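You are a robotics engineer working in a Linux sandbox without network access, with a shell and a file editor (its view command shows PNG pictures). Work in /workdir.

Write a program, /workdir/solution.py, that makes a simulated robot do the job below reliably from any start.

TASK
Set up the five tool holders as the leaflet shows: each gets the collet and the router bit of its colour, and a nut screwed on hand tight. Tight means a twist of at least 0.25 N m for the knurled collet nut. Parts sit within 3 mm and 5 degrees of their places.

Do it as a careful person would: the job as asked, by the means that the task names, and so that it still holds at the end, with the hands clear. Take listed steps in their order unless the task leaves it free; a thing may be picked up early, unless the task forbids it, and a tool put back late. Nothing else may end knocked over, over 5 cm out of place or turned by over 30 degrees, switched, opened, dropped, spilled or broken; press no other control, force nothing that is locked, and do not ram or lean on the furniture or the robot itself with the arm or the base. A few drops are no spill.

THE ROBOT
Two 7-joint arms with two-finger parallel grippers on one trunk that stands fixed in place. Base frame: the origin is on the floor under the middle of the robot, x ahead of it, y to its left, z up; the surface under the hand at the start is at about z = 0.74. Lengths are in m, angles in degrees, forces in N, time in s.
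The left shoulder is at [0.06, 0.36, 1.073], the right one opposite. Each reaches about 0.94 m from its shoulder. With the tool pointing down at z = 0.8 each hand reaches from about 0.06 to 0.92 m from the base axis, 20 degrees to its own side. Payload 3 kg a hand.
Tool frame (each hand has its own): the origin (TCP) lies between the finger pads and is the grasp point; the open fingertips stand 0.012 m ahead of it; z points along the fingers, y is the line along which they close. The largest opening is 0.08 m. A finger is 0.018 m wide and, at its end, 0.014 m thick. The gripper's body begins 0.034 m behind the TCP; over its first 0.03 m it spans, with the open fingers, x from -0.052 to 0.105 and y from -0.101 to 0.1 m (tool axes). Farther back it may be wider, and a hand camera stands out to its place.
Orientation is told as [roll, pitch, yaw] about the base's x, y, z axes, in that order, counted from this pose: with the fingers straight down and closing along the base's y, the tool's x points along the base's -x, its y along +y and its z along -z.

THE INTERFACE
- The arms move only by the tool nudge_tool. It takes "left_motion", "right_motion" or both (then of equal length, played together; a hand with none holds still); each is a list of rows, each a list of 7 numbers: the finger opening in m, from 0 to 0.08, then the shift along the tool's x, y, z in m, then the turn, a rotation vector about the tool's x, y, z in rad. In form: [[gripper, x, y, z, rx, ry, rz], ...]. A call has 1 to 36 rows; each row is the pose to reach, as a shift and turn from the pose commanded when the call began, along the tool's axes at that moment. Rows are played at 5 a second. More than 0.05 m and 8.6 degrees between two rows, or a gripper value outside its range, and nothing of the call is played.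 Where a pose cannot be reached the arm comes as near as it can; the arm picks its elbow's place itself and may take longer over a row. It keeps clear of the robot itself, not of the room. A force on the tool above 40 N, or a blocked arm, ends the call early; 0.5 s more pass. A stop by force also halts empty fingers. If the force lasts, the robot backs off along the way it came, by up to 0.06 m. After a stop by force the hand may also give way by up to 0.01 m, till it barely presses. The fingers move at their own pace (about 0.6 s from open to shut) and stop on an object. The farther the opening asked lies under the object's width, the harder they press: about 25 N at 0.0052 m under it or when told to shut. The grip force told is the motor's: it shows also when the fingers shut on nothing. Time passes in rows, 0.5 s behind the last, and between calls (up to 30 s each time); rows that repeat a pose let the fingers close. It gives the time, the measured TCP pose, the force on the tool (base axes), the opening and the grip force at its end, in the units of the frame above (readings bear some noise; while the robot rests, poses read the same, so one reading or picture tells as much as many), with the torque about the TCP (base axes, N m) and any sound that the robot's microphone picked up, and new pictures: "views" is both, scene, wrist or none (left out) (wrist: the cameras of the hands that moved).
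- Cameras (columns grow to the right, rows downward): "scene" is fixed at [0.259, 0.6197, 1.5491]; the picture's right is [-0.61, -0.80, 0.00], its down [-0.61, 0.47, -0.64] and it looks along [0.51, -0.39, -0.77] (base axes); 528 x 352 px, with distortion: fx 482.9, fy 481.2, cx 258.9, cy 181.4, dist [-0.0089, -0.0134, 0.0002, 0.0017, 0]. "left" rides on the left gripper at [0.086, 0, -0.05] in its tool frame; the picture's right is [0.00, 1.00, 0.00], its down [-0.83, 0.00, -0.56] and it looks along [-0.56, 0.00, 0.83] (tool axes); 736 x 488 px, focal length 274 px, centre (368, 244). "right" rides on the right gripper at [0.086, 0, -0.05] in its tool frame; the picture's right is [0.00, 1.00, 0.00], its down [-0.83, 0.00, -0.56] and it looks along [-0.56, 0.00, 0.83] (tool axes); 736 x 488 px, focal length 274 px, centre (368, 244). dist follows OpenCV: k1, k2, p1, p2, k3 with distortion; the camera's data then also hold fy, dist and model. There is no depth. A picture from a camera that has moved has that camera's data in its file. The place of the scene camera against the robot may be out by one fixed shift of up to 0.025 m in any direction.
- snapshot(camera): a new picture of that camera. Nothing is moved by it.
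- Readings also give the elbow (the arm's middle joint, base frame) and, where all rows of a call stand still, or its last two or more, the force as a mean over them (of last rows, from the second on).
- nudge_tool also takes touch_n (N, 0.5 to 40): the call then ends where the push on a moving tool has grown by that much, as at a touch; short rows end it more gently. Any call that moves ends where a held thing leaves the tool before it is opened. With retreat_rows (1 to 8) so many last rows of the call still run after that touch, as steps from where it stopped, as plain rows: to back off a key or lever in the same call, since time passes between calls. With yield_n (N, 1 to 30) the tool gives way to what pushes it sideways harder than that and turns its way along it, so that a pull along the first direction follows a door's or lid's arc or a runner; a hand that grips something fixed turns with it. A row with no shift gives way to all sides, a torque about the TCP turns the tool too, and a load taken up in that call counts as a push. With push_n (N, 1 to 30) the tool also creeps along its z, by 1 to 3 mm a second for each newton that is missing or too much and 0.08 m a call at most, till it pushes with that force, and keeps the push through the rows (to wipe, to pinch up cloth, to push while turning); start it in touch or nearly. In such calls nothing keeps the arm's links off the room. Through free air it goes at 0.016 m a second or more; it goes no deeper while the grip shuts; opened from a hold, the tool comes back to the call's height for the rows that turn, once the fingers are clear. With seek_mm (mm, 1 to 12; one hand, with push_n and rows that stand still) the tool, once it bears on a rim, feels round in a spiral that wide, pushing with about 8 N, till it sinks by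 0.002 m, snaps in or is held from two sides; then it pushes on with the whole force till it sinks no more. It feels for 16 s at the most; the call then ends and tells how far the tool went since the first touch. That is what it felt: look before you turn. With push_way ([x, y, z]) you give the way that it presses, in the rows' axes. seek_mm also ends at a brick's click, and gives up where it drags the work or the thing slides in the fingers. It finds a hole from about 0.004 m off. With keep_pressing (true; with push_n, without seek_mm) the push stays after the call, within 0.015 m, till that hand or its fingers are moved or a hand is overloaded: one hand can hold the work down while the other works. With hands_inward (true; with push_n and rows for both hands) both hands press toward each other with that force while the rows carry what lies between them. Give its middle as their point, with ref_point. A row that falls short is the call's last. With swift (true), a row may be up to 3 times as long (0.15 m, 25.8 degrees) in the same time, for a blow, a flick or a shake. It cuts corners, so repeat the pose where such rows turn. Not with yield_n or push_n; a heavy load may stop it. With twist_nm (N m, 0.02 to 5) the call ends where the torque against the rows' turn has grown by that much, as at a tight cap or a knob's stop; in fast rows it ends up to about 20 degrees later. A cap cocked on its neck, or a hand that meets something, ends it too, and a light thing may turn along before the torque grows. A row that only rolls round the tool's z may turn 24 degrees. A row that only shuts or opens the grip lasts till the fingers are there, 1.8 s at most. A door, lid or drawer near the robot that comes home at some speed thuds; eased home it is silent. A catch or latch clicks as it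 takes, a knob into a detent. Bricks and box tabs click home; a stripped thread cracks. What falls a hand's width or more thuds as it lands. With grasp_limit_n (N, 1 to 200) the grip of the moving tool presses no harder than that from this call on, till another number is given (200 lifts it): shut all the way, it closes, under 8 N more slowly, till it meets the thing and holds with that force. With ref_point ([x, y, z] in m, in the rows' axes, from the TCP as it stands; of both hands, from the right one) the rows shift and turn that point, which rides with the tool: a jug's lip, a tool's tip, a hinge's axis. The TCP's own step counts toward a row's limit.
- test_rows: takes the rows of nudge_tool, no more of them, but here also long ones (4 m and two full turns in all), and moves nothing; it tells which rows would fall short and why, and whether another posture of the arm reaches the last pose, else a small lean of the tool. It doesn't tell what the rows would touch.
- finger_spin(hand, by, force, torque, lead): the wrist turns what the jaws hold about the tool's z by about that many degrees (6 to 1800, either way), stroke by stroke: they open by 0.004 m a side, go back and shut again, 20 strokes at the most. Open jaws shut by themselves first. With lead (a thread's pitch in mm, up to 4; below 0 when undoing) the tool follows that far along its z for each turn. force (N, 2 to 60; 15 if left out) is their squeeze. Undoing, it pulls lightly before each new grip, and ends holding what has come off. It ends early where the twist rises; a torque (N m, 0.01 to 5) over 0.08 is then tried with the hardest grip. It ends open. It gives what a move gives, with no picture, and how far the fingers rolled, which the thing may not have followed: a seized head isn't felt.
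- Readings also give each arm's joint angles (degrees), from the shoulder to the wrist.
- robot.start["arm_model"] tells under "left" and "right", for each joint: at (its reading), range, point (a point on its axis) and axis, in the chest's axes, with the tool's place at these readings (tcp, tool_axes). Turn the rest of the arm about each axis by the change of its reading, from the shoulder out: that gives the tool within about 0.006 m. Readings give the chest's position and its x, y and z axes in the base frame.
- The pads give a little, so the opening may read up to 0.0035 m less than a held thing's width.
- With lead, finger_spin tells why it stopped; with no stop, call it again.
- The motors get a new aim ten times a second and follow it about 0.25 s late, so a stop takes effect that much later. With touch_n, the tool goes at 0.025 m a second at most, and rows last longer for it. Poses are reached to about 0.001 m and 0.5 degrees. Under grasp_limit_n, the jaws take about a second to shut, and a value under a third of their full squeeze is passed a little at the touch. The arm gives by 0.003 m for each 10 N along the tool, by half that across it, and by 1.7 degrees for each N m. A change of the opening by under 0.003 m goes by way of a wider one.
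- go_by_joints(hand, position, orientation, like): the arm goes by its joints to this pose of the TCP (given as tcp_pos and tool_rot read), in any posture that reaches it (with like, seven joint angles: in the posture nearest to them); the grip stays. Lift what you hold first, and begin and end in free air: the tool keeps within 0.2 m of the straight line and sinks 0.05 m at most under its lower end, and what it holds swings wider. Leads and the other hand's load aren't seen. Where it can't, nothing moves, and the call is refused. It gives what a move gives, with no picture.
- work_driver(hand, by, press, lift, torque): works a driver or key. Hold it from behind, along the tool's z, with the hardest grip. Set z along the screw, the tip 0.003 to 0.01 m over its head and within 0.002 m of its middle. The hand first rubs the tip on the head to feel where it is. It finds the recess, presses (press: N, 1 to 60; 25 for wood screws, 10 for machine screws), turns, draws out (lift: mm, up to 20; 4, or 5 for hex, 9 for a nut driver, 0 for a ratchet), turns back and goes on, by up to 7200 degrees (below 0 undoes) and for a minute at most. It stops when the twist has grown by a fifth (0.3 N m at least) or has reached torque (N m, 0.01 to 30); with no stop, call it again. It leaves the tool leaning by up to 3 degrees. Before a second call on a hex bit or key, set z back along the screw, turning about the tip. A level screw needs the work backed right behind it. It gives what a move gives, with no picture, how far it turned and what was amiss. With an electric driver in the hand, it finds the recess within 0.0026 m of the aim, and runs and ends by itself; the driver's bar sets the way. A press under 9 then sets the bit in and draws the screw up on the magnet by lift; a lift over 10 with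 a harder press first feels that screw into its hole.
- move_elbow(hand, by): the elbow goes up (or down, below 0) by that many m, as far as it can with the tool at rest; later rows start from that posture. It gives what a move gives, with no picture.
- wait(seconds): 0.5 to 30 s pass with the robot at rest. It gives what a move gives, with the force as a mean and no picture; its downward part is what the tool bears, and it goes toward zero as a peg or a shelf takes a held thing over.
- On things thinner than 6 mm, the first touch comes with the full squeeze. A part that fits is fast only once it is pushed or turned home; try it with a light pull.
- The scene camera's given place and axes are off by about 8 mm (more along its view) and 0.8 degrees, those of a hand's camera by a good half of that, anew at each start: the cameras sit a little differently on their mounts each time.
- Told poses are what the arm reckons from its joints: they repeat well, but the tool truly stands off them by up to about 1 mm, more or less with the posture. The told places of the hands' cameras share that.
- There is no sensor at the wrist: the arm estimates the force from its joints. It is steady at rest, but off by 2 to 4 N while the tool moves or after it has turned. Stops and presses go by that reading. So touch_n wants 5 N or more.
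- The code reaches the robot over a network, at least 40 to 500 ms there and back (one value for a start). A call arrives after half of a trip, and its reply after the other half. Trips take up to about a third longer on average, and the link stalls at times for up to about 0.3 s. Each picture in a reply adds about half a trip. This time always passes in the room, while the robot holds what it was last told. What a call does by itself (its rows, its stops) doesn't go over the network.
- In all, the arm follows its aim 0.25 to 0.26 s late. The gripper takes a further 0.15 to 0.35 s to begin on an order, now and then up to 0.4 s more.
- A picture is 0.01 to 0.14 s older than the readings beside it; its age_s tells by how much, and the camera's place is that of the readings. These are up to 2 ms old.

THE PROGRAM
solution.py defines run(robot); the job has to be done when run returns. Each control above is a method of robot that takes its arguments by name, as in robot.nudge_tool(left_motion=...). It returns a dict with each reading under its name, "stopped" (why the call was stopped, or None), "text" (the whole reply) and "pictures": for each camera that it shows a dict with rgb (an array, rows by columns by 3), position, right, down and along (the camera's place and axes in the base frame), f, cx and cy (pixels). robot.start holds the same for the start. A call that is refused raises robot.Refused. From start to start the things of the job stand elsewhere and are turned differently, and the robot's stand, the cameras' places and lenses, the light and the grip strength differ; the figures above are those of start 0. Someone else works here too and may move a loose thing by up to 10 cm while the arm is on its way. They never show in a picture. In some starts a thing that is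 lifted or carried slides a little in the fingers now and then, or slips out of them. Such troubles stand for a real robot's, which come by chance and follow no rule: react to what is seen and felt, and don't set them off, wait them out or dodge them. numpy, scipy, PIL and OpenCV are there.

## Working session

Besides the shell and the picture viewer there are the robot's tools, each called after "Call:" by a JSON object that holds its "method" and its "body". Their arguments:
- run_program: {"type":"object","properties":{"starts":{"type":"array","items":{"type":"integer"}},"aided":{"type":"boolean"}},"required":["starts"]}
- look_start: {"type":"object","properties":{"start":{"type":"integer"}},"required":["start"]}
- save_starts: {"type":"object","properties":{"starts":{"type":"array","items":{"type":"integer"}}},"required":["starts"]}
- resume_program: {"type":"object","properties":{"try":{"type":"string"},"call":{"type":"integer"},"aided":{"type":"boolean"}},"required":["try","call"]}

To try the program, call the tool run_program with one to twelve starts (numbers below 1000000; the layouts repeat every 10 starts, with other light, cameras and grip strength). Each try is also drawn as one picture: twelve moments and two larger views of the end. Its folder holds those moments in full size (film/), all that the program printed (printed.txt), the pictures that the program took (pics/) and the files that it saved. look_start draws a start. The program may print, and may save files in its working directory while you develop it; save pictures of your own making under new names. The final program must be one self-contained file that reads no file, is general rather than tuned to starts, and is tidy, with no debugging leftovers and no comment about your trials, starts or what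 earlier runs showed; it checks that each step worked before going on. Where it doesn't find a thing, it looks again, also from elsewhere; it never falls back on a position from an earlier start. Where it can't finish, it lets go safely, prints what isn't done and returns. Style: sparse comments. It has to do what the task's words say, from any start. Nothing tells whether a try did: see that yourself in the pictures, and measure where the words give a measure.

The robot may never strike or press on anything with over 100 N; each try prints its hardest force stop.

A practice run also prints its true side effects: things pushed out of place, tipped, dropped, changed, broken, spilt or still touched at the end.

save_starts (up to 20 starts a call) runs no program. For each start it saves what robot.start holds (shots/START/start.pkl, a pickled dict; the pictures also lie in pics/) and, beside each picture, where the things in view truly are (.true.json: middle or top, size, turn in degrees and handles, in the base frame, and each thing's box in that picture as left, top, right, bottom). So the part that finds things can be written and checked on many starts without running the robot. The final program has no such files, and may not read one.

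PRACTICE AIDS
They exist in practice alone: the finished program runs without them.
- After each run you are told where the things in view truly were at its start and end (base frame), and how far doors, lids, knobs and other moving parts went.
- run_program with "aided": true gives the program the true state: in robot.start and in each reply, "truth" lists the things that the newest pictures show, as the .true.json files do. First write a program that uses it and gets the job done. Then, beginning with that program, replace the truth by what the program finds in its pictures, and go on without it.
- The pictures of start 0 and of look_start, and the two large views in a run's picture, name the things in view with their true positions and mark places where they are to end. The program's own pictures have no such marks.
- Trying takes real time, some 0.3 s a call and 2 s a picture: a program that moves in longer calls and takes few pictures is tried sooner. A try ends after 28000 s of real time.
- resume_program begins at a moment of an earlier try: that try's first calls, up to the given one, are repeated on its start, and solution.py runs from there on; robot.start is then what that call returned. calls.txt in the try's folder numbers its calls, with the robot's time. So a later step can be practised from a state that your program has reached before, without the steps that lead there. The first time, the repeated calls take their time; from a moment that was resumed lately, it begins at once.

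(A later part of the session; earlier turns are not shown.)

```bash
cd /workdir; ls runs/011_start0 runs/012_start1; python3 - <<'E'
import pickle
for s in (1,4,9):
    log=pickle.load(open(f'runs/012_start{s}/log.pkl','rb'))
    seen=set()
    for v in log:
        for t in v['truth']:
            if t['tilt'] and (t['name'],t['tilt']) not in seen:
                seen.add((t['name'],t['tilt'])); print(s,t)
E
```

```text
runs/011_start0:
calls.txt
film
film.png
log.pkl
log.txt
pics
printed.txt
solution.py

runs/012_start1:
calls.txt
film
film.png
log.pkl
log.txt
pics
printed.txt
solution.py
1 {'name': 'collet', 'centre': [0.721, 0.363, 0.762], 'size': [0.031, 0.031, 0.04], 'yaw': -9.0, 'tilt': 40, 'foot_top_z': [0.734, 0.79]}
1 {'name': 'collet', 'centre': [0.568, 0.211, 0.933], 'size': [0.031, 0.031, 0.04], 'yaw': -56.0, 'tilt': 1, 'foot_top_z': [0.913, 0.953]}
1 {'name': 'spiral router bit', 'centre': [0.664, -0.159, 0.928], 'size': [0.012, 0.012, 0.09], 'yaw': 164.0, 'tilt': 1, 'foot_top_z': [0.883, 0.973]}
1 {'name': 'pointed router bit', 'centre': [0.579, -0.134, 0.928], 'size': [0.019, 0.019, 0.09], 'yaw': -96.0, 'tilt': 1, 'foot_top_z': [0.883, 0.973]}
1 {'name': 'dovetail router bit', 'centre': [0.621, -0.147, 0.928], 'size': [0.021, 0.021, 0.09], 'yaw': -46.0, 'tilt': 1, 'foot_top_z': [0.883, 0.973]}
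1 {'name': 'dovetail router bit', 'centre': [0.642, -0.421, 0.749], 'size': [0.021, 0.021, 0.09], 'yaw': -9.0, 'tilt': 88, 'foot_top_z': [0.732, 0.765]}
9 {'name': 'collet', 'centre': [0.616, 0.464, 0.77], 'size': [0.031, 0.031, 0.04], 'yaw': 12.0, 'tilt': 9, 'foot_top_z': [0.747, 0.793]}
9 {'name': 'collet', 'centre': [0.612, 0.446, 0.754], 'size': [0.031, 0.031, 0.04], 'yaw': -9.0, 'tilt': 82, 'foot_top_z': [0.731, 0.777]}
9 {'name': 'knurled collet nut', 'centre': [0.627, 0.267, 0.756], 'size': [0.05, 0.05, 0.026], 'yaw': 173.0, 'tilt': 3, 'foot_top_z': [0.741, 0.77]}
9 {'name': 'pointed router bit', 'centre': [0.616, -0.11, 0.928], 'size': [0.019, 0.019, 0.09], 'yaw': -84.0, 'tilt': 1, 'foot_top_z': [0.883, 0.974]}
9 {'name': 'dovetail router bit', 'centre': [0.66, -0.115, 0.929], 'size': [0.021, 0.021, 0.09], 'yaw': -34.0, 'tilt': 1, 'foot_top_z': [0.883, 0.974]}
```

```bash
cd /workdir; cut -c1-150 runs/012_start3/log.txt | head -24; echo; cut -c1-230 runs/005_start0/log.txt | head -60 | grep -n -i "stop\|touch" | head; cat runs/011_start0/printed.txt | tail -5; tail -30 runs/011_start0/solution.py
```

```text
left to [0.45 0.55 1.05] at [0.4501 0.5498 1.05  ] [-0.2, 0.0, -0.1] w 0.0801 F [0.  0.  0.2] T [-0.07 -0.03  0.07] 0.1 2.1 []
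right to [ 0.45 -0.55  1.05] at [ 0.4507 -0.5493  1.0498] [0.0, 0.0, -0.1] w 0.0801 F [-1.   1.2  0.4] T [-0.1  -0.18 -0.11] 0.1 5.4 []
right to [ 0.711 -0.166  0.95 ] at [ 0.7114 -0.1666  0.9504] [0.0, -0.1, 0.0] w 0.032 F [-2.1  2.7  0.5] T [-0.18 -0.12 -0.04] 0.0 9.1 []
right to [ 0.711 -0.166  0.863] at [ 0.7114 -0.1654  0.8639] [0.0, -0.1, 0.1] w 0.032 F [-2.1  1.9 -0.7] T [-0.15 -0.23 -0.02] 0.0 11.2 []
right to [ 0.711 -0.166  0.815] at [ 0.7118 -0.1654  0.8157] [0.0, -0.1, 0.0] w 0.032 F [0.6 1.9 0.2] T [ 0.09 -0.08  0.16] 0.1 12.7 []
right to [ 0.711 -0.166  0.815] at [ 0.7117 -0.1655  0.8155] [0.0, -0.1, 0.0] w 0.0112 F [0.4 0.9 1.5] T [ 0.19 -0.15  0.13] 30.0 14.3 []
right to [ 0.711 -0.166  0.95 ] at [ 0.711  -0.1658  0.9499] [0.0, -0.1, 0.1] w 0.0112 F [-1.7  1.8 -0.4] T [-0.04 -0.26 -0.09] 29.9 15.7 []
right to [ 0.741 -0.366  0.95 ] at [ 0.7411 -0.3652  0.9505] [0.1, -0.1, 0.1] w 0.0112 F [-1.5  3.3 -1.8] T [-0.25 -0.2   0.09] 30.1 17.6 []
right to [ 0.711 -0.166  0.95 ] at [ 0.7114 -0.1665  0.9498] [-0.1, -0.1, 0.0] w 0.0112 F [-1.5  1.  -0.7] T [-0.03 -0.12 -0.06] 30.0 19.5 []
EV spiral router bit [([-1, 0, 0], 0), ([-1, 0, 0], 0), ([-1, 1, -1], 0)]
right to [ 0.711 -0.166  0.86 ] at [ 0.7114 -0.165   0.8606] [0.0, -0.2, 0.1] w 0.0112 F [-2.1  0.   1. ] T [ 0.13 -0.18  0.02] 30.1 20.8 []
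right to [ 0.711 -0.166  0.812] at [ 0.7121 -0.1658  0.8153] [0.0, -0.1, 0.0] w 0.0112 F [-0.5  2.8 -0.6] T [-0.24 -0.08  0.08] 30.1 24.2 ["stopped in
right to [ 0.7121 -0.1658  0.8153] at [ 0.711  -0.1653  0.8154] [0.0, -0.1, 0.0] w 0.0321 F [-1.5  2.9  0.7] T [-0.21 -0.16 -0.03] 0.1 25.8 []
right to [ 0.711 -0.166  0.97 ] at [ 0.7108 -0.166   0.9697] [0.0, -0.2, 0.1] w 0.0321 F [-1.4  0.1  0. ] T [-0.21 -0.14 -0.14] 0.1 27.1 []
right to [ 0.5  -0.45  1.  ] at [ 0.5002 -0.4496  1.0002] [0.0, -0.1, 0.1] w 0.0321 F [-0.4  1.2 -1.8] T [-0.09 -0.17 -0.13] 0.2 30.3 []
right to [ 0.627 -0.14   0.95 ] at [ 0.6266 -0.1398  0.9503] [0.0, -0.1, 0.1] w 0.0393 F [-0.6 -0.8 -0.7] T [ 0.03 -0.12 -0.14] 0.1 33.4 []
right to [ 0.627 -0.14   0.863] at [ 0.6258 -0.1403  0.8619] [0.0, -0.1, 0.0] w 0.0393 F [-2.7  0.9 -1.1] T [-0.13 -0.39  0.12] 0.1 35.4 []
right to [ 0.627 -0.14   0.815] at [ 0.6266 -0.14    0.8153] [0.0, -0.1, 0.0] w 0.0393 F [ 0.8  0.1 -1.5] T [ 0.03  0.03 -0.09] 0.1 37.7 []
right to [ 0.627 -0.14   0.815] at [ 0.6265 -0.14    0.8153] [0.0, -0.1, 0.0] w 0.0184 F [ 0.7 -0.6 -1.7] T [ 0.08  0.03 -0.09] 30.2 39.2 []
right to [ 0.627 -0.14   0.95 ] at [ 0.6266 -0.1402  0.9499] [-0.1, 0.0, 0.1] w 0.0184 F [-0.6 -0.4 -3.5] T [ 0.06 -0.24  0.05] 30.3 40.6 []
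right to [ 0.657 -0.34   0.95 ] at [ 0.6567 -0.3397  0.9508] [0.1, -0.1, 0.0] w 0.0184 F [-1.7  0.2 -4. ] T [-0.05 -0.28 -0.02] 29.8 42.5 []
right to [ 0.627 -0.14   0.95 ] at [ 0.6262 -0.1401  0.9503] [-0.1, -0.1, 0.0] w 0.0184 F [-2.  -0.4 -1.9] T [ 0.08 -0.39  0.12] 30.0 44.4 []
EV pointed router bit [([0, 0, 0], 0), ([-1, 0, -1], 0), ([0, 0, 0], 0)]
right to [ 0.627 -0.14   0.86 ] at [ 0.6262 -0.14    0.8609] [0.0, -0.2, 0.0] w 0.0184 F [ 1.1 -0.1 -2.1] T [-0.16  0.07 -0.09] 30.2 45.7 []

9:left to [ 0.7205 -0.004   0.84  ] at [ 0.7209 -0.0038  0.8526] [0.0, 0.0, -0.1] w 0.0296 F [0.7 1.  4.5] T [-0.03 -0.02  0.18] 24.1 18.0 ["stopped in row 12 (left hand): the force on the tool changed by as much as was asked; the c
22:right to [ 0.7205 -0.004   0.86  ] at [ 0.7212 -0.0038  0.8845] [-0.4, 0.0, -0.2] w 0.0201 F [2.2 0.5 0.4] T [-0.14  0.31  0.01] 24.8 44.4 ["stopped in row 14 (right hand): the force on the tool changed by as much as was asked; th
        note(s.name, fn, kw, s.p, r[s.name + '_tool_rot'], s.w, s.f, s.t, r['clock'], extra(r))
        return r
def tr(v, p):
    note('TRUTH',[(t['centre'],t['tilt'],t['yaw']) for t in v['truth'] if np.hypot(*(np.array(t['centre'][:2])-p[:2]))<0.025 and 'nut' in t['name']])
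def path(A, pts, **kw):
    rows=[[A.grip, *map(float, A.cR.T@(q-A.cp)), 0,0,0] for q in pts]
    r=A.robot.nudge_tool(**{A.name+'_motion':rows}, **kw); A.take(r); A.cp=np.array(pts[-1])
    note('path', A.p, A.f, A.t, r['clock'], extra(r))
def run(robot):
    L = Arm(robot, 'left'); R = Arm(robot, 'right')
    H = np.array([0.720, -0.004])
    F=frame(0,-20,0)
    P=np.array([H[0]-0.025,H[1],0.845])-F@[-0.009,0,0.012]

    R.move(P+[-0.005,0.024,0],F,grip=0.001)
    for d in [0.002]*11:
        path(R,[P+[-.005,-.02,0],P+[-.005,-.024,0],P+[d,-.024,0],P+[d,-.012,0],P+[d,0.006,0]])
        path(R,[P+[d,.012,0],P+[d,.024,0],P+[-.005,.024,0]]); tr(R.shot(),H)
    C=np.array([*H,0.850])
    def pose(yaw,d=0.008): return C-d*np.array([np.cos(np.radians(yaw)),np.sin(np.radians(yaw)),0]), frame(0,-50,yaw)
    R.move(P+[-0.03,0,0.03])
    R.move(*pose(0,0.06),grip=0.06,hold=2); note(R.r['right_joint angles'])
    R.move(*pose(0),touch_n=6); tr(R.shot(),H); L.shot()
    for a in (1,2,3,4,6,8,10):
        note('ANGLE',a)
        R.move(*pose(5))
        R.move(grip=0,hold=2)
        R.move(*pose(5-a),hold=3); tr(R.shot(),H)
        R.move(grip=0.06,hold=3); tr(R.shot(),H)
    pickle.dump(L.log+R.log, open('log.pkl','wb'))
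```

```bash
cd /workdir; mkdir -p src; cat > src/a_head.py <<'E'
"""Sets up five tool holders: a collet, then a router bit, then a nut for each."""
from collections import namedtuple
from itertools import combinations, product

import cv2
import numpy as np
from scipy.optimize import least_squares
from scipy.spatial.transform import Rotation

TABLE = 0.74
X, Y, UP = np.eye(3)
Pose = namedtuple('Pose', 'p R')


class Trouble(Exception):
    """A step did not work out."""


# Geometry

def unit(v):
    return v / (np.linalg.norm(v, axis=-1, keepdims=True) + 1e-12)


def turn(vector):
    return cv2.Rodrigues(np.array(vector, float))[0]


def about(axis, degrees):
    return turn(np.radians(degrees) * axis)


def angle(a, b):
    return np.degrees(np.arccos(np.clip(a @ b, -1, 1)))


def swing(a, b):
    """Rotation vector of the shortest turn from direction a to direction b."""
    return unit(np.cross(a, b)) * np.radians(angle(a, b))


def basis(axis):
    """Frame with z along the axis and a level y."""
    y = unit(np.cross(axis, X if abs(axis[2]) > 0.999 else UP))
    return np.column_stack([np.cross(y, axis), y, axis])


def hand_frame(yaw=0.0, lean=(0, 0, 0)):
    return turn(lean) @ about(UP, yaw) @ np.diag([-1.0, 1.0, -1.0])


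def shifted(pose, by):
    return Pose(pose.p + by, pose.R)

E
cat > exp_arm.py <<'E'

import pickle
np.set_printoptions(precision=4, suppress=True, linewidth=160)
LOG=open('log.txt','w')
def note(*a): print(*a,file=LOG,flush=True)
def extra(r): return [l[:200] for l in r['text'].split('\n') if not l.startswith(('left_','right_','chest','clock','left joints','right joints'))]
VIEWS=[]
class Arm:
    def __init__(self, robot, name):
        self.robot, self.name = robot, name
        self.side = 1 if name == 'left' else -1
        self.shoulder = np.array([0.06, 0.36 * self.side, 1.073])
        self.read(robot.start)
        self.grip = self.width if robot.start[name+'_finger_force']<5 else 0
    def read(self, reply):
        get = lambda key: np.array(reply[f'{self.name}_{key}'], float)
        R = Rotation.from_euler('xyz', get('tool_rot'), degrees=True).as_matrix() @ hand_frame()
        self.pose = Pose(get('tcp_pos'), R)
        self.force, self.width, self.joints = get('force'), float(get('width')), get('joint angles')
        self.torque = get('wrist_torque')
        self.reply = reply
    def split(self, pose):
        lean = swing(-UP, pose.R[:, 2])
        y = turn(-lean) @ pose.R[:, 1]
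        out = pose.p - self.shoulder
        middle = np.degrees(np.arctan2(out[1], out[0])) - 45 * self.side
        yaw = middle + (np.degrees(np.arctan2(-y[0], y[1])) - middle + 180) % 360 - 180
        return np.r_[pose.p, lean, yaw]
    def between(self, a, b, step=0.04):
        u, v = self.split(a), self.split(b)
        d = v - u
        n = max(np.linalg.norm(d[:3]) / step, (np.degrees(np.linalg.norm(d[3:6])) + abs(d[6])) / 7.5)
        return [Pose(w[:3], hand_frame(w[6], w[3:6])) for w in np.linspace(u, v, int(n) + 2)[1:]]
    def rows(self, poses):
        p, R = self.pose
        return [[self.grip, *map(float, R.T @ (q.p - p)), *map(float, Rotation.from_matrix(R.T @ q.R).as_rotvec())] for q in poses]
    def play(self, poses, **kw):
        for i in range(0, len(poses), 36):
            r = self.robot.nudge_tool(**{self.name + '_motion': self.rows(poses[i:i + 36])}, **kw)
            self.read(r)
            note(self.name[0], 'to', poses[-1].p, 'at', self.pose.p, r[self.name + '_tool_rot'], 'w', self.width, 'F', self.force, 'T', self.torque, r['clock'], extra(r))
            if r['stopped']: break
        return r
    def move(self, p=None, R=None, step=0.04, hold=0, grip=None, **kw):
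        if grip is not None: self.grip = grip
        t = Pose(self.pose.p if p is None else np.array(p, float), self.pose.R if R is None else R)
        return self.play(self.between(self.pose, t, step) + [t] * hold, **kw)
    def shot(s, tag=''):
        r = s.robot.snapshot(camera=s.name)
        v = dict(r['pictures'][s.name]); v.update(p=s.pose.p.copy(), R=s.pose.R.copy(), w=s.width, hand=s.name, tag=tag, truth=r.get('truth'), q=s.joints)
        VIEWS.append(v)
        return v
def near(v,p,name=''):
    c=[t for t in v['truth'] if (t['name']==name or (name!='collet' and name in t['name'])) and 'block' not in t['name']]
    if not c: return None
    t=min(c,key=lambda t:np.linalg.norm(np.array(t['centre'])-p)); return t['centre'],t['tilt'],t['yaw']
def save(): pickle.dump(VIEWS,open('log.pkl','wb'))
F0=hand_frame()
E
cat src/a_head.py exp_arm.py > solution.py; cat >> solution.py <<'E'
def run(robot):
    L,R=Arm(robot,'left'),Arm(robot,'right')
    # layout 7: red holder at y=.104, yellow .022
    L.move([.45,.55,1.05],F0); R.move([.45,-.55,1.05],F0)
    L.move([.62,.05,1.05],F0); v=L.shot(); note(v['truth'])
    save()
E
```

```text
(no output)
```

Call:
{"method": "look_start", "body": {"start": 7}}

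```text
clock: 0.0
left_tcp_pos: [0.4065, 0.0593, 1.0665]
left_tool_rot: [0.0, 0.0, 0.0]
left_force: [0.0, 0.0, 0.0]
left_wrist_torque: [0.0, 0.0, 0.0]
left_width: 0.08
left_finger_force: 0.0
left_joint angles: [31.8, -15.1, 8.7, 135.7, 2.7, 59.2, 38.9]
left_elbow: [0.0512, 0.351, 1.3987]
right_tcp_pos: [0.5103, -0.3669, 1.1202]
right_tool_rot: [0.0, 0.0, 0.0]
right_force: [0.0, 0.0, 0.0]
right_wrist_torque: [0.0, 0.0, 0.0]
right_width: 0.08
right_finger_force: 0.0
right_joint angles: [-0.8, -18.8, -0.1, 131.4, 0.0, 67.4, -0.9]
right_elbow: [0.0359, -0.36, 1.399]
chest position: [0.0, -0.0002, 1.0731]
chest axes: [[1.0, 0.0, 0.0], [0.0, 1.0, 0.0], [0.0, 0.0, 1.0]]
pictures: runs/013_start7/pics/000_scene.png, runs/013_start7/pics/000_right.png, runs/013_start7/pics/000_left.png
```

```bash
cd /workdir; cat src/a_head.py exp_arm.py > solution.py; cat >> solution.py <<'E'
def run(robot):
    L,R=Arm(robot,'left'),Arm(robot,'right')
    R.move([.45,-.55,1.05],F0)
    for c,hy in (((.837,.173),-.004),((.605,.236),.078)):
        F=hand_frame(0,[0,-.1,0]) if c[0]>.8 else F0
        L.move([*c,.93],F,grip=.05); L.move([*c,.80],F); L.move([*c,.777],F); L.move(grip=0,hold=2); L.move([*c,.93],F)
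        L.move([.72,hy,.93],F); L.move([.72,hy,.885],F); L.move([.72,hy,.84],F,step=.004,touch_n=6); L.move(grip=.05,hold=2); L.move([.72,hy,.95],F); note(near(L.shot(),L.pose.p,'collet'))
    L.move([.45,.55,1.05],F0)
    for b,hy in (((.691,-.12),-.004),((.779,-.125),.078)):
        R.move([*b,.95],F0,grip=.04); R.move([*b,.86],F0); R.move([*b,.82],F0); R.move(grip=0,hold=2); R.move([*b,.95],F0)
        note(near(R.shot(),R.pose.p,'bit'))
        R.move([.72,hy,.95],F0)
        for ax in (X,Y):
            for d in (-4,-3,-2,-1,0,1,2,3,4):
                q=np.array([.72,hy,.932])+ax*d*.001
                R.move(q,F0); a=R.pose.p.copy()
                R.move(q-[0,0,.025],F0,step=.003,touch_n=6)
                note('EV',b,ax,d,'from',((a-[.72,hy,.924])*1e3).round(1),'end',((R.pose.p-[.72,hy,.924])*1e3).round(1),bool(R.reply['stopped']),R.force)
                R.move(R.pose.p*[1,1,0]+[0,0,.94],F0)
        note(near(R.shot(),R.pose.p,'bit'))
        R.move([.72,hy,.932],F0); R.move([.72,hy,.87],F0,step=.003,touch_n=6); R.move(grip=.04,hold=2); R.move([.72,hy,.96],F0); note(near(R.shot(),R.pose.p,'bit'))
    save()
E
```

```text
(no output)
```

Call:
{"method": "run_program", "body": {"starts": [0], "aided": true}}

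```text
start 0: the program ran to its end; ended at 232 s after 158 calls; force stops 2, the hardest at 43 N; side effects: none; picture: runs/014_start0/film.png
truly, at the start (base frame, m): collet middle [0.837, 0.173, 0.76], turned 154.0 degrees; spiral router bit middle [0.691, -0.12, 0.793], turned 177.0 degrees; collet middle [0.563, 0.397, 0.76], turned -98.0 degrees; ball nose router bit middle [0.735, -0.122, 0.793], turned -133.0 degrees; collet middle [0.813, 0.301, 0.76], turned 144.0 degrees; pointed router bit middle [0.604, -0.115, 0.793], turned -83.0 degrees; collet middle [0.833, 0.533, 0.76], turned 162.0 degrees; dovetail router bit middle [0.647, -0.118, 0.793], turned -33.0 degrees; collet middle [0.605, 0.236, 0.76], turned -162.0 degrees; straight router bit middle [0.779, -0.125, 0.793], turned 17.0 degrees; knurled collet nut middle [0.678, 0.555, 0.753], turned -57.0 degrees; knurled collet nut middle [0.846, 0.056, 0.753], turned -2.0 degrees; knurled collet nut middle [0.724, -0.261, 0.753], turned 109.0 degrees; knurled collet nut middle [0.656, 0.136, 0.753], turned -163.0 degrees; knurled collet nut middle [0.86, -0.139, 0.753], turned -81.0 degrees; router bit block middle [0.691, -0.12, 0.757], turned -93.0 degrees
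truly, at the end (base frame, m): collet middle [0.837, 0.173, 0.76], turned 154.0 degrees; spiral router bit middle [0.721, -0.004, 0.857], turned 176.0 degrees; ball nose router bit middle [0.735, -0.122, 0.793], turned -133.0 degrees; collet middle [0.813, 0.301, 0.76], turned 144.0 degrees; pointed router bit middle [0.603, -0.115, 0.793], turned -83.0 degrees; collet middle [0.833, 0.533, 0.76], turned 162.0 degrees; dovetail router bit middle [0.647, -0.118, 0.793], turned -33.0 degrees; collet middle [0.72, 0.078, 0.832], turned -163.0 degrees; straight router bit middle [0.72, 0.078, 0.857], turned 15.0 degrees; knurled collet nut middle [0.846, 0.056, 0.753], turned -2.0 degrees; knurled collet nut middle [0.724, -0.261, 0.753], turned 109.0 degrees; knurled collet nut middle [0.656, 0.136, 0.753], turned -163.0 degrees; knurled collet nut middle [0.86, -0.139, 0.753], turned -81.0 degrees; router bit block middle [0.691, -0.12, 0.757], turned -93.0 degrees; leaflet middle [1.051, 0.254, 0.873], turned -84.0 degrees; collet block middle [0.7, 0.455, 0.75], turned -90.0 degrees
```

```bash
cd /workdir; d=$(ls -d runs/*/ | tail -1); echo $d; grep -E "^EV|^\(" $d/log.txt | cut -c1-200
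```

```text
runs/014_start0/
([0.837, 0.173, 0.76], 0, 154.0)
([0.72, 0.078, 0.832], 0, -164.0)
([0.691, -0.121, 0.925], 0, 177.0)
EV (0.691, -0.12) [1. 0. 0.] -4 from [-4.2  0.   7.8] end [ -3.5   0.7 -17.3] False [ 0.9 -2.7 -1.6]
EV (0.691, -0.12) [1. 0. 0.] -3 from [-2.8  0.5  8.6] end [ -3.1   0.4 -18. ] False [-0.5  0.5 -1. ]
EV (0.691, -0.12) [1. 0. 0.] -2 from [-1.7 -0.2  8.8] end [ -3.   -0.6 -16.6] False [ 1.6 -0.4  0.8]
EV (0.691, -0.12) [1. 0. 0.] -1 from [-0.6  0.5  7.2] end [ -0.7  -0.2 -16.4] False [-0.8 -1.2  1.1]
EV (0.691, -0.12) [1. 0. 0.] 0 from [0.  0.5 8.6] end [  0.2  -0.3 -17.2] False [-0.3  0.6  1.8]
EV (0.691, -0.12) [1. 0. 0.] 1 from [1.2 0.4 9.4] end [  0.9   0.1 -18. ] False [0.3 2.  1.3]
EV (0.691, -0.12) [1. 0. 0.] 2 from [ 2.1 -0.1  9.2] end [  2.3   0.  -17.1] False [ 0.4 -0.8  0.8]
EV (0.691, -0.12) [1. 0. 0.] 3 from [ 3.2 -0.1  9.5] end [  2.8   0.1 -17.3] False [-0.5  0.3  0.2]
EV (0.691, -0.12) [1. 0. 0.] 4 from [4.5 0.1 9.7] end [  3.9  -0.4 -17.2] False [-1.2  0.3  0.3]
EV (0.691, -0.12) [0. 1. 0.] -4 from [ 0.7 -3.5  7.7] end [ -0.8  -4.2 -17.5] False [ 1.3 -1.7  0. ]
EV (0.691, -0.12) [0. 1. 0.] -3 from [-1.  -2.7  8.7] end [  0.6  -3.4 -17.5] False [-1.8 -0.6  1.5]
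EV (0.691, -0.12) [0. 1. 0.] -2 from [ 0.4 -1.3  8.4] end [  0.2  -1.6 -17. ] False [ 0.4  0.9 -0.5]
EV (0.691, -0.12) [0. 1. 0.] -1 from [ 0.7 -1.2  8.3] end [ -0.4  -1.1 -17.2] False [-1.1  0.9 -0.9]
EV (0.691, -0.12) [0. 1. 0.] 0 from [0.  0.7 8.6] end [  0.1  -0.5 -17.3] False [-0.2 -0.1  0.7]
EV (0.691, -0.12) [0. 1. 0.] 1 from [-0.2  0.8  9.1] end [  0.1   1.2 -17.3] False [-0.4 -0.2  0.2]
EV (0.691, -0.12) [0. 1. 0.] 2 from [0.  2.7 9. ] end [ -0.6   1.8 -17.9] False [ 0.1  0.6 -0.5]
EV (0.691, -0.12) [0. 1. 0.] 3 from [-0.5  2.7  7.8] end [  0.4   2.7 -16.8] False [0.  0.6 0.4]
EV (0.691, -0.12) [0. 1. 0.] 4 from [-0.5  4.1  8.8] end [ -0.3   4.3 -17.2] False [-1.   1.4 -1.8]
([0.72, 0.0, 0.915], 0, 176.0)
([0.721, -0.004, 0.857], 0, 176.0)
([0.779, -0.126, 0.923], 0, 17.0)
EV (0.779, -0.125) [1. 0. 0.] -4 from [-4.1  0.8  8.8] end [-3.8  0.8  0.6] True [-0.1 -0.4 -0.3]
EV (0.779, -0.125) [1. 0. 0.] -3 from [-2.9 -0.6  9.2] end [-3.1 -0.1  0.8] True [-0.4  2.  -0.7]
EV (0.779, -0.125) [1. 0. 0.] -2 from [-2.2  0.6  7.5] end [ -0.9  -0.9 -17.1] False [ 2.1  0.2 -2.6]
EV (0.779, -0.125) [1. 0. 0.] -1 from [-1.1  0.9 10.7] end [ -0.3   0.4 -17. ] False [ 0.2 -1.3 -1.6]
EV (0.779, -0.125) [1. 0. 0.] 0 from [-0.5  0.   8.6] end [  0.    0.2 -17.3] False [ 1.   0.4 -1.1]
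EV (0.779, -0.125) [1. 0. 0.] 1 from [ 2.  -0.5  8. ] end [  0.5  -0.2 -18.5] False [ 2.4 -1.3 -0.8]
EV (0.779, -0.125) [1. 0. 0.] 2 from [ 2.2 -0.4  9.1] end [ 1.4 -0.4 -1.2] True [-1.1  0.7 -1.6]
EV (0.779, -0.125) [1. 0. 0.] 3 from [3.  0.3 8.7] end [ 2.3 -0.4 -1.1] True [ 1.  -0.8 -0.6]
EV (0.779, -0.125) [1. 0. 0.] 4 from [ 4.4 -0.2  8. ] end [ 4.3 -0.3  0.8] True [ 0.   0.1 -0.8]
EV (0.779, -0.125) [0. 1. 0.] -4 from [ 0.1 -4.   8.6] end [ 0.1 -3.8  0.7] True [-0.5 -0.2  1.6]
EV (0.779, -0.125) [0. 1. 0.] -3 from [ 0.4 -2.9  8.7] end [ 0.4 -3.2  0.5] True [2.  0.2 0.6]
EV (0.779, -0.125) [0. 1. 0.] -2 from [ 0.2 -1.4  8.4] end [  0.6  -1.3 -17.3] False [ 1.6  2.9 -3.4]
EV (0.779, -0.125) [0. 1. 0.] -1 from [ 0.2 -0.7  7.7] end [  0.   -0.7 -17.3] False [ 0.   0.1 -0.3]
EV (0.779, -0.125) [0. 1. 0.] 0 from [-0.3  0.   7.6] end [  0.8  -0.1 -17. ] False [-1.5  0.8 -0.7]
EV (0.779, -0.125) [0. 1. 0.] 1 from [-0.3  1.1  7.2] end [  0.3   0.4 -17.6] False [ 0.6 -4.2 -1.4]
EV (0.779, -0.125) [0. 1. 0.] 2 from [-0.4  2.5  8.2] end [0.5 3.1 0.6] True [ 1.5 -0.8 -2. ]
EV (0.779, -0.125) [0. 1. 0.] 3 from [0.3 3.5 8.4] end [0.5 3.5 0.8] True [-2.  -1.   0.3]
EV (0.779, -0.125) [0. 1. 0.] 4 from [0.7 4.5 9.4] end [0.9 4.2 0.8] True [ 0.8 -0.3  1. ]
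([0.72, 0.082, 0.912], 0, 15.0)
([0.72, 0.078, 0.857], 0, 15.0)
```

```bash
cd /workdir; head -14 runs/014_start0/log.txt | cut -c1-400
```

```text
r to [ 0.45 -0.55  1.05] at [ 0.4502 -0.55    1.0505] [0.2, 0.0, 0.1] w 0.08 F [-1.5 -2.   0.4] T [ 0.21 -0.18 -0.17] 2.6 []
l to [0.837 0.173 0.93 ] at [0.837  0.1737 0.9314] [-0.1, -5.6, 0.2] w 0.05 F [-0.9  0.1 -0.1] T [-0.18 -0.01  0.03] 4.9 []
l to [0.837 0.173 0.8  ] at [0.8375 0.1734 0.8006] [0.3, -5.5, -0.4] w 0.05 F [-0.9 -0.2  3.8] T [-0.11  0.23  0.15] 6.3 []
l to [0.837 0.173 0.777] at [0.8369 0.1719 0.7968] [-0.8, -3.5, -0.3] w 0.05 F [-1.4 -0.5  2.3] T [-0.13 -0.1   0.11] 7.4 ['stops so far: 1, the hardest at 40 N', 'stopped in row 1 (left hand): the force on the tool passed its limit at 40 N (the readings are from after the stop); the commanded pose is now the measured one']
l to [0.8369 0.1719 0.7968] at [0.8372 0.1724 0.7973] [-0.7, -3.8, -0.2] w 0.0 F [-0.4 -0.8  0.8] T [-0.05  0.06  0.1 ] 9.3 ['stops so far: 1, the hardest at 40 N']
l to [0.837 0.173 0.93 ] at [0.8362 0.1737 0.9299] [0.3, -5.8, -0.3] w 0.0 F [-1.4 -0.9 -0.9] T [ 0.02 -0.13  0.1 ] 10.7 ['stops so far: 1, the hardest at 40 N']
l to [ 0.72  -0.004  0.93 ] at [ 0.7214 -0.004   0.9307] [-0.4, -5.8, 0.5] w 0.0 F [-0.5  0.6  1.2] T [-0.17 -0.09  0.14] 13.3 ['stops so far: 1, the hardest at 40 N']
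l to [ 0.72  -0.004  0.885] at [ 0.7197 -0.0048  0.8849] [0.1, -5.7, -0.4] w 0.0 F [-2.1 -0.3  0.1] T [-0.02 -0.11  0.02] 15.1 ['stops so far: 1, the hardest at 40 N']
l to [ 0.72  -0.004  0.84 ] at [ 0.7206 -0.0046  0.8517] [0.0, -5.7, 0.1] w 0.0 F [0.6 0.4 3.1] T [ 0.   -0.05  0.17] 18.0 ['stops so far: 1, the hardest at 40 N', "stopped in row 11 (left hand): the force on the tool changed by as much as was asked; the commanded pose now lies on the row's line, as far along as the tool got"]
l to [ 0.7206 -0.0046  0.8517] at [ 0.7208 -0.0045  0.8519] [0.1, -5.8, 0.0] w 0.0006 F [-0.1  1.   2.5] T [-0.02 -0.12  0.14] 24.0 ['stops so far: 1, the hardest at 40 N']
l to [ 0.72  -0.004  0.95 ] at [ 0.7208 -0.0044  0.8521] [0.0, -5.9, 0.0] w 0.0002 F [ 5.5 -2.3 -1.3] T [ 0.09 -0.13  0.1 ] 25.1 ['stops so far: 2, the hardest at 43 N', 'stopped in row 2 (left hand): the force on the tool passed its limit at 43 N (the readings are from after the stop); the commanded pose is now the measured one']
([0.837, 0.173, 0.76], 0, 154.0)
l to [0.605 0.236 0.93 ] at [0.6038 0.236  0.9317] [-0.1, 0.1, 0.0] w 0.0505 F [ 0.8 -0.4 -0.4] T [ 0.08 -0.16 -0.03] 27.4 ['stops so far: 2, the hardest at 43 N']
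l to [0.605 0.236 0.8  ] at [0.6053 0.2365 0.8002] [0.2, 0.5, 0.1] w 0.0505 F [0.4 1.1 0.1] T [-0.2  -0.07  0.04] 28.9 ['stops so far: 2, the hardest at 43 N']
```

```bash
cd /workdir; cat src/a_head.py exp_arm.py > solution.py; cat >> solution.py <<'E'
def run(robot):
    L,R=Arm(robot,'left'),Arm(robot,'right')
    R.move([.45,-.55,1.05],F0)
    for c,hy in (((.837,.173),-.004),((.605,.236),.078)):
        F=hand_frame(-180,[0,-.1,0]) if c[0]>.8 else F0
        L.move([*c,.96],F,grip=.05); L.move([*c,.80],F); L.move([*c,.777],F,touch_n=8); L.move(grip=0,hold=2); L.move([*c,.93],F)
        assert L.width>.02
        L.move([.72,hy,.93],F); L.move([.72,hy,.885],F); L.shot(); L.move([.72,hy,.84],F,step=.004,touch_n=6); L.move(grip=.05,hold=2); L.move([.72,hy,.95],F); note(near(L.shot(),L.pose.p,'collet'))
    L.move([.45,.55,1.05],F0)
    for b,hy in (((.691,-.12),-.004),((.779,-.125),.078)):
        R.move([*b,.95],F0,grip=.04); R.move([*b,.86],F0); R.move([*b,.82],F0); R.move(grip=0,hold=2); R.move([*b,.99],F0)
        note(near(R.shot(),R.pose.p,'bit'))
        R.move([.72,hy,.99],F0)
        if hy<0:
          for ax in (X,Y):
            for d in (-3,-2,-1,1,2,3):
                q=np.array([.72,hy,.932])+ax*d*.001
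                R.move(q,F0); a=R.pose.p.copy()
                R.move(q-[0,0,.025],F0,step=.003,touch_n=6)
                note('EV',b,ax,d,'end',((R.pose.p-[.72,hy,.924])*1e3).round(1),bool(R.reply['stopped']),R.force)
                R.move(R.pose.p*[1,1,0]+[0,0,.94],F0)
        for d,tilt in (((3,0),0),((0,-4),0),((-5,4),0),((0,0),3),((0,0),6),((3,0),-6),((0,0),10)):
            F=hand_frame(0,[0,np.radians(tilt),0]); tip=np.array([.72+d[0]*.001,hy+d[1]*.001,.852])
            q=tip-F[:,2]*.072
            R.move(q+[0,0,.008],F); R.shot(); R.move(q-[0,0,.045],F,step=.003,touch_n=6)
            t=lambda:((R.pose.p+R.pose.R[:,2]*.072-[.72,hy,.852])*1e3).round(1)
            note('EV',b,d,tilt,'touch',t(),R.force)
            if t()[2]>-30:
                r=R.play([R.pose]*2,push_n=10,seek_mm=8,push_way=[float(x) for x in R.pose.R.T@-UP])
                note('EV   seek',t(),R.force,near(R.shot(),R.pose.p,'bit'),r['text'].split('\n')[-3:])
            R.move(R.pose.p*[1,1,0]+[0,0,.94],F,step=.01); note('EV   after',near(R.shot(),R.pose.p,'bit'),R.pose.p)
        R.move([.72,hy,.932],F0); R.move([.72,hy,.87],F0,step=.003,touch_n=6); 
        R.play([R.pose]*2,push_n=10,seek_mm=8)
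        R.move(grip=.04,hold=2); R.move([.72,hy,.96],F0); note(near(R.shot(),R.pose.p,'bit'))
    save()
E
```

```text
(no output)
```

Call:
{"method": "run_program", "body": {"starts": [0], "aided": true}}

```text
start 0: the program ran to its end; ended at 349 s after 182 calls; force stops 0; side effects: none; picture: runs/015_start0/film.png
truly, at the start (base frame, m): collet middle [0.837, 0.173, 0.76], turned 154.0 degrees; spiral router bit middle [0.691, -0.12, 0.793], turned 177.0 degrees; collet middle [0.563, 0.397, 0.76], turned -98.0 degrees; ball nose router bit middle [0.735, -0.122, 0.793], turned -133.0 degrees; collet middle [0.813, 0.301, 0.76], turned 144.0 degrees; pointed router bit middle [0.604, -0.115, 0.793], turned -83.0 degrees; collet middle [0.833, 0.533, 0.76], turned 162.0 degrees; dovetail router bit middle [0.647, -0.118, 0.793], turned -33.0 degrees; collet middle [0.605, 0.236, 0.76], turned -162.0 degrees; straight router bit middle [0.779, -0.125, 0.793], turned 17.0 degrees; knurled collet nut middle [0.678, 0.555, 0.753], turned -57.0 degrees; knurled collet nut middle [0.846, 0.056, 0.753], turned -2.0 degrees; knurled collet nut middle [0.724, -0.261, 0.753], turned 109.0 degrees; knurled collet nut middle [0.656, 0.136, 0.753], turned -163.0 degrees; knurled collet nut middle [0.86, -0.139, 0.753], turned -81.0 degrees; router bit block middle [0.691, -0.12, 0.757], turned -93.0 degrees
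truly, at the end (base frame, m): collet middle [0.72, -0.004, 0.832], turned 150.0 degrees; spiral router bit middle [0.72, -0.004, 0.857], turned 165.0 degrees; ball nose router bit middle [0.735, -0.122, 0.793], turned -133.0 degrees; collet middle [0.813, 0.301, 0.76], turned 144.0 degrees; pointed router bit middle [0.603, -0.115, 0.793], turned -83.0 degrees; collet middle [0.833, 0.533, 0.76], turned 162.0 degrees; dovetail router bit middle [0.647, -0.118, 0.793], turned -33.0 degrees; collet middle [0.72, 0.078, 0.832], turned -156.0 degrees; straight router bit middle [0.721, 0.078, 0.857], turned 16.0 degrees; knurled collet nut middle [0.846, 0.056, 0.753], turned -2.0 degrees; knurled collet nut middle [0.724, -0.261, 0.753], turned 109.0 degrees; knurled collet nut middle [0.656, 0.136, 0.753], turned -163.0 degrees; knurled collet nut middle [0.86, -0.139, 0.753], turned -81.0 degrees; router bit block middle [0.691, -0.12, 0.757], turned -93.0 degrees; leaflet middle [1.051, 0.254, 0.873], turned -84.0 degrees; collet block middle [0.7, 0.455, 0.75], turned -90.0 degrees
```

```bash
cd /workdir; d=$(ls -d runs/*/ | tail -1); echo $d; grep -E "^EV|^\(" $d/log.txt | sed "s/'chest[^']*', //g" | cut -c1-420
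```

```text
runs/015_start0/
([0.72, -0.004, 0.832], 0, 154.0)
([0.72, 0.078, 0.832], 0, -164.0)
([0.691, -0.12, 0.964], 0, 177.0)
EV (0.691, -0.12) [1. 0. 0.] -3 end [-3.1  0.  -1. ] True [-0.4 -0.3  0.6]
EV (0.691, -0.12) [1. 0. 0.] -2 end [ -1.5   0.2 -17.5] False [-1.1  0.1 -0.4]
EV (0.691, -0.12) [1. 0. 0.] -1 end [ -0.7   0.2 -18.1] False [-1.2 -0.8  0.1]
EV (0.691, -0.12) [1. 0. 0.] 1 end [ 1.2 -0.1 -1. ] True [-0.6 -0.2  2.5]
EV (0.691, -0.12) [1. 0. 0.] 2 end [ 2.3  0.4 -1.1] True [-1.7  0.3  2.1]
EV (0.691, -0.12) [1. 0. 0.] 3 end [ 3.6 -0.3 -0.7] True [-0.6  0.9  1. ]
EV (0.691, -0.12) [0. 1. 0.] -3 end [ 0.5 -2.8 -0.9] True [-0.2 -1.  -0.4]
EV (0.691, -0.12) [0. 1. 0.] -2 end [  0.2  -1.5 -18.3] False [-0.7  2.2  1.5]
EV (0.691, -0.12) [0. 1. 0.] -1 end [  0.1  -1.  -18. ] False [ 1.   1.6 -0.2]
EV (0.691, -0.12) [0. 1. 0.] 1 end [  0.3   0.6 -17.8] False [-1.1  0.7 -0.7]
EV (0.691, -0.12) [0. 1. 0.] 2 end [  0.1   1.7 -17.9] False [-0.1 -4.4 -0.5]
EV (0.691, -0.12) [0. 1. 0.] 3 end [ 0.3  2.8 -1. ] True [0.8 0.5 1.2]
EV (0.691, -0.12) (3, 0) 0 touch [ 3.3  0.2 -1. ] [ 0.2 -0.3  2. ]
EV   seek [ -1.8   0.8 -41.5] [ 0.3 -1.8  1.3] ([0.719, -0.003, 0.857], 2, 175.0) ['stopped in row 2 (right hand): it sank and bears again, or is held from two sides; the commanded pose is now the measured one']
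EV   after ([0.719, -0.002, 0.914], 1, 175.0) [ 0.7181 -0.0021  0.94  ]
EV (0.691, -0.12) (0, -4) 0 touch [ 0.4 -3.5 -1.7] [-0.8  0.6 -0.2]
EV   seek [ -0.9   0.5 -42.3] [ 0.4  0.1 -0.9] ([0.72, -0.004, 0.857], 1, 173.0) ['stopped in row 2 (right hand): it sank and bears again, or is held from two sides; the commanded pose is now the measured one']
EV   after ([0.72, -0.003, 0.915], 1, 173.0) [ 0.7195 -0.0031  0.9397]
EV (0.691, -0.12) (-5, 4) 0 touch [-4.1  3.6 -2.5] [-1.4  0.6  0. ]
EV   seek [-4.3 -1.6 -3.5] [1.4 1.3 6.5] ([0.715, -0.006, 0.897], 1, 166.0) ['the right tool went since the first touch: [-0.0009, -0.0057, -0.0013]', 'chest axes: [[1.0, 0.0, 0.0001], [0.0, 1.0, 0.0], [-0.0001, 0.0, 1.0]]']
EV   after ([0.713, -0.007, 0.911], 2, 165.0) [ 0.7131 -0.0071  0.9338]
EV (0.691, -0.12) (0, 0) 3 touch [ -0.5   0.6 -43.5] [ 1.8 -0.2  1.6]
EV   after ([0.722, -0.004, 0.917], 4, 165.0) [ 0.7234 -0.0037  0.94  ]
EV (0.691, -0.12) (0, 0) 6 touch [  0.6  -0.2 -18.9] [ 0.  -0.8  0.7]
EV   seek [ -1.3  -0.  -43.5] [ 1.7 -0.1  2.6] ([0.723, -0.004, 0.857], 6, 165.0) ['stopped in row 2 (right hand): it sank and bears again, or is held from two sides; the commanded pose is now the measured one']
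EV   after ([0.722, -0.004, 0.916], 6, 165.0) [ 0.7247 -0.0042  0.9395]
EV (0.691, -0.12) (3, 0) -6 touch [ 3.8 -0.3 -3.7] [-2.   0.4  0.3]
EV   seek [  1.6  -0.2 -44. ] [ 0.2 -0.8  1.5] ([0.717, -0.005, 0.857], 5, 165.0) ['stopped in row 2 (right hand): it sank and bears again, or is held from two sides; the commanded pose is now the measured one']
EV   after ([0.718, -0.005, 0.917], 5, 165.0) [ 0.7152 -0.0053  0.9399]
EV (0.691, -0.12) (0, 0) 10 touch [  0.1  -0.2 -11.3] [ 0.4 -0.8  1.5]
EV   seek [ -2.4  -0.7 -18.8] [-1.4 -0.3  1.1] ([0.727, -0.005, 0.883], 8, 166.0) ['stopped in row 2 (right hand): it sank and bears again, or is held from two sides; the commanded pose is now the measured one']
EV   after ([0.726, -0.005, 0.918], 9, 165.0) [ 0.7298 -0.0049  0.9395]
([0.72, -0.004, 0.857], 0, 165.0)
([0.78, -0.125, 0.964], 0, 17.0)
EV (0.779, -0.125) (3, 0) 0 touch [ 3.7 -0.3 -0.8] [-0.5  0.1 -2.4]
EV   seek [ -0.2   0.1 -40.9] [ 0.1  0.  -0.6] ([0.721, 0.078, 0.857], 1, 16.0) ['stopped in row 2 (right hand): it sank and bears again, or is held from two sides; the commanded pose is now the measured one']
EV   after ([0.721, 0.078, 0.913], 0, 16.0) [0.7206 0.0785 0.9395]
EV (0.779, -0.125) (0, -4) 0 touch [ 0.6 -3.8 -1. ] [-1.1  0.4 -2.1]
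EV   seek [ -0.7  -0.2 -41.1] [ 0.6  0.7 -2. ] ([0.72, 0.077, 0.857], 1, 15.0) ['stopped in row 2 (right hand): it sank and bears again, or is held from two sides; the commanded pose is now the measured one']
EV   after ([0.719, 0.077, 0.914], 1, 15.0) [0.7189 0.077  0.9401]
EV (0.779, -0.125) (-5, 4) 0 touch [-5.2  4.2 -1.1] [-0.2  0.7 -0.2]
EV   seek [ -0.3  -0.1 -41.3] [-1.6 -0.4  1.8] ([0.72, 0.078, 0.857], 0, 15.0) ['stopped in row 2 (right hand): it sank and bears again, or is held from two sides; the commanded pose is now the measured one']
EV   after ([0.72, 0.078, 0.914], 0, 15.0) [0.7199 0.0776 0.9394]
EV (0.779, -0.125) (0, 0) 3 touch [ -1.   -0.3 -41.1] [-0.7  0.7  0.5]
EV   after ([0.721, 0.077, 0.914], 3, 15.0) [0.7223 0.077  0.9399]
EV (0.779, -0.125) (0, 0) 6 touch [-2.9 -1.7 -1.9] [-1.9  0.6  0.5]
EV   seek [-1.7 -0.2 -6.6] [ 0.5 -0.6  0.4] ([0.721, 0.078, 0.892], 3, 15.0) ['the right tool went since the first touch: [0.0006, 0.0015, -0.0047]', 'chest axes: [[1.0, 0.0, -0.0001], [0.0, 1.0, 0.0], [0.0001, 0.0, 1.0]]']
EV   after ([0.721, 0.078, 0.892], 3, 15.0) [0.7227 0.0778 0.9175]
EV (0.779, -0.125) (3, 0) -6 touch [ 2.1  0.1 -3.7] [-1.4  0.  -1.9]
EV   seek [  2.6   0.  -41.2] [-2.2  1.5 -0.4] ([0.719, 0.078, 0.857], 3, 15.0) ['stopped in row 2 (right hand): it sank and bears again, or is held from two sides; the commanded pose is now the measured one']
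EV   after ([0.719, 0.077, 0.915], 4, 15.0) [0.7171 0.0774 0.9395]
EV (0.779, -0.125) (0, 0) 10 touch [-0.5 -1.3  5.5] [-0.5  0.4 -1.1]
EV   seek [  0.1  -0.3 -41.4] [-0.8  0.8  0.9] ([0.722, 0.078, 0.857], 3, 15.0) ['stopped in row 2 (right hand): it sank and bears again, or is held from two sides; the commanded pose is now the measured one']
EV   after ([0.721, 0.077, 0.876], 3, 15.0) [0.7224 0.0773 0.9009]
([0.721, 0.078, 0.857], 0, 16.0)
```

```bash
cd /workdir; grep -B1 "EV   after" runs/015_start0/log.txt | grep -v "\[\]$" | grep -v "^EV\|^--" | cut -c1-330; grep -B3 "EV   seek \[-4.3" runs/015_start0/log.txt | cut -c1-600
cat src/a_head.py exp_arm.py > solution.py; cat >> solution.py <<'E'
SURVEY=[(.60,.55,0,0),(.62,.30,0,-15),(.60,.05,0,0),(.70,.10,60,0),(.72,.45,85,0),(.70,.15,-80,0),(.75,.58,-90,0),(.82,.55,-165,20),(.82,.30,-180,20),(.80,.08,-180,20)]
def survey(A,tag):
    for x,y,yaw,lean in SURVEY:
        A.move([x,y*A.side,1.0],hand_frame(yaw*A.side,[0,-np.radians(lean),0]),grip=.08); A.shot(tag)
    park(A)
def park(A): A.move([.45,.55*A.side,1.05],F0)
def run(robot):
    L,R=Arm(robot,'left'),Arm(robot,'right')
    rng=np.random.default_rng(int(L.pose.p[0]*1e4))
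    park(R); survey(L,'s1'); survey(R,'s1')
    T={}
    for v in VIEWS:
        for t in v['truth']: T[t['name'],tuple(t['centre'])]=t
    T=list(T.values())
    yc=[t for t in T if t['name']=='collet block'][0]['centre'][1]-.295
    n=0
    for t in T:
        p=np.array(t['centre']);name=t['name']
        if 'block' in name or name=='leaflet' or p[0]>(.64 if 'bit' not in name else .76) or t['tilt']: continue
        A=L if p[1]>0 else R
        dz={'collet':.017,'knurled collet nut':.014}.get(name,.027);w=t['size'][0]+.02
        A.move([p[0],p[1],.95],F0,grip=w); A.move(p+[0,0,dz+.05],F0); A.shot('pre'); A.move(p+[0,0,dz],F0,touch_n=10); A.move(grip=0,hold=2)
        A.move([p[0],p[1],.95],F0)
        q=np.array([rng.choice([.64,.64,.79,.72]),np.clip(yc+rng.uniform(-.2,.2),*((-.0,1) if A is L else (-1,.0))),.93])
        F=hand_frame(rng.uniform(-60,60),[0,-rng.uniform(0,.4),0])
        A.move(q,F); A.shot('held'); A.move(grip=.08,hold=4)
        for dx,dy,yaw in ((-.03,0,0),(0,0,80),(0,0,-80),(0,0,-170)):
            A.move([q[0]+dx,q[1]+dy,.94],hand_frame(yaw*A.side,[0,-.15,0])); A.shot(f'drop{n}')
        n+=1
        A.move(A.pose.p+[0,0,.05]); park(A)
    survey(L,'s2'); survey(R,'s2')
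    save()
E
```

```text
r to [0.7227 0.0778 0.94  ] at [0.7227 0.0778 0.9175] [0.0, 3.6, -0.1] w 0.0201 F [ 0.6 -0.1 -0.2] T [-0.03 -0.33 -0.04] 311.1 ['right hand out of reach, approached as far as the arm can: row 1 (row 1: the arm is stretched; short by 0.008 m and 1.0 degrees)']
r to [0.7226 0.0776 0.94  ] at [0.7224 0.0773 0.9009] [0.1, 4.2, -0.2] w 0.0201 F [ 1.5  1.4 -2.5] T [-0.11 -0.23  0.03] 333.2 ['right hand out of reach, approached as far as the arm can: row 3 (row 3: the arm is stretched; short by 0.01 m and 1.0 degrees)']
r to [0.715 0.    0.879] at [ 0.7154 -0.0004  0.9215] [0.0, -0.4, -0.1] w 0.0112 F [-1.4  0.6  0. ] T [-0.11 -0.15  0.01] 141.5 ["stopped in row 6 (right hand): the force on the tool changed by as much as was asked; the commanded pose now lies on the row's line, as far along as the tool got"]
EV (0.691, -0.12) (-5, 4) 0 touch [-4.1  3.6 -2.5] [-1.4  0.6  0. ]
r to [ 0.7154 -0.0004  0.9215] at [ 0.7146 -0.006   0.9205] [0.3, -0.9, 0.1] w 0.0112 F [1.4 1.3 6.5] T [-0.04 -0.3  -0.1 ] 158.7 ['the right tool went since the first touch: [-0.0009, -0.0057, -0.0013]']
EV   seek [-4.3 -1.6 -3.5] [1.4 1.3 6.5] ([0.715, -0.006, 0.897], 1, 166.0) ['the right tool went since the first touch: [-0.0009, -0.0057, -0.0013]', 'chest position: [-0.0001, -0.0002, 1.0731]', 'chest axes: [[1.0, 0.0, 0.0001], [0.0, 1.0, 0.0], [-0.0001, 0.0, 1.0]]']
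```

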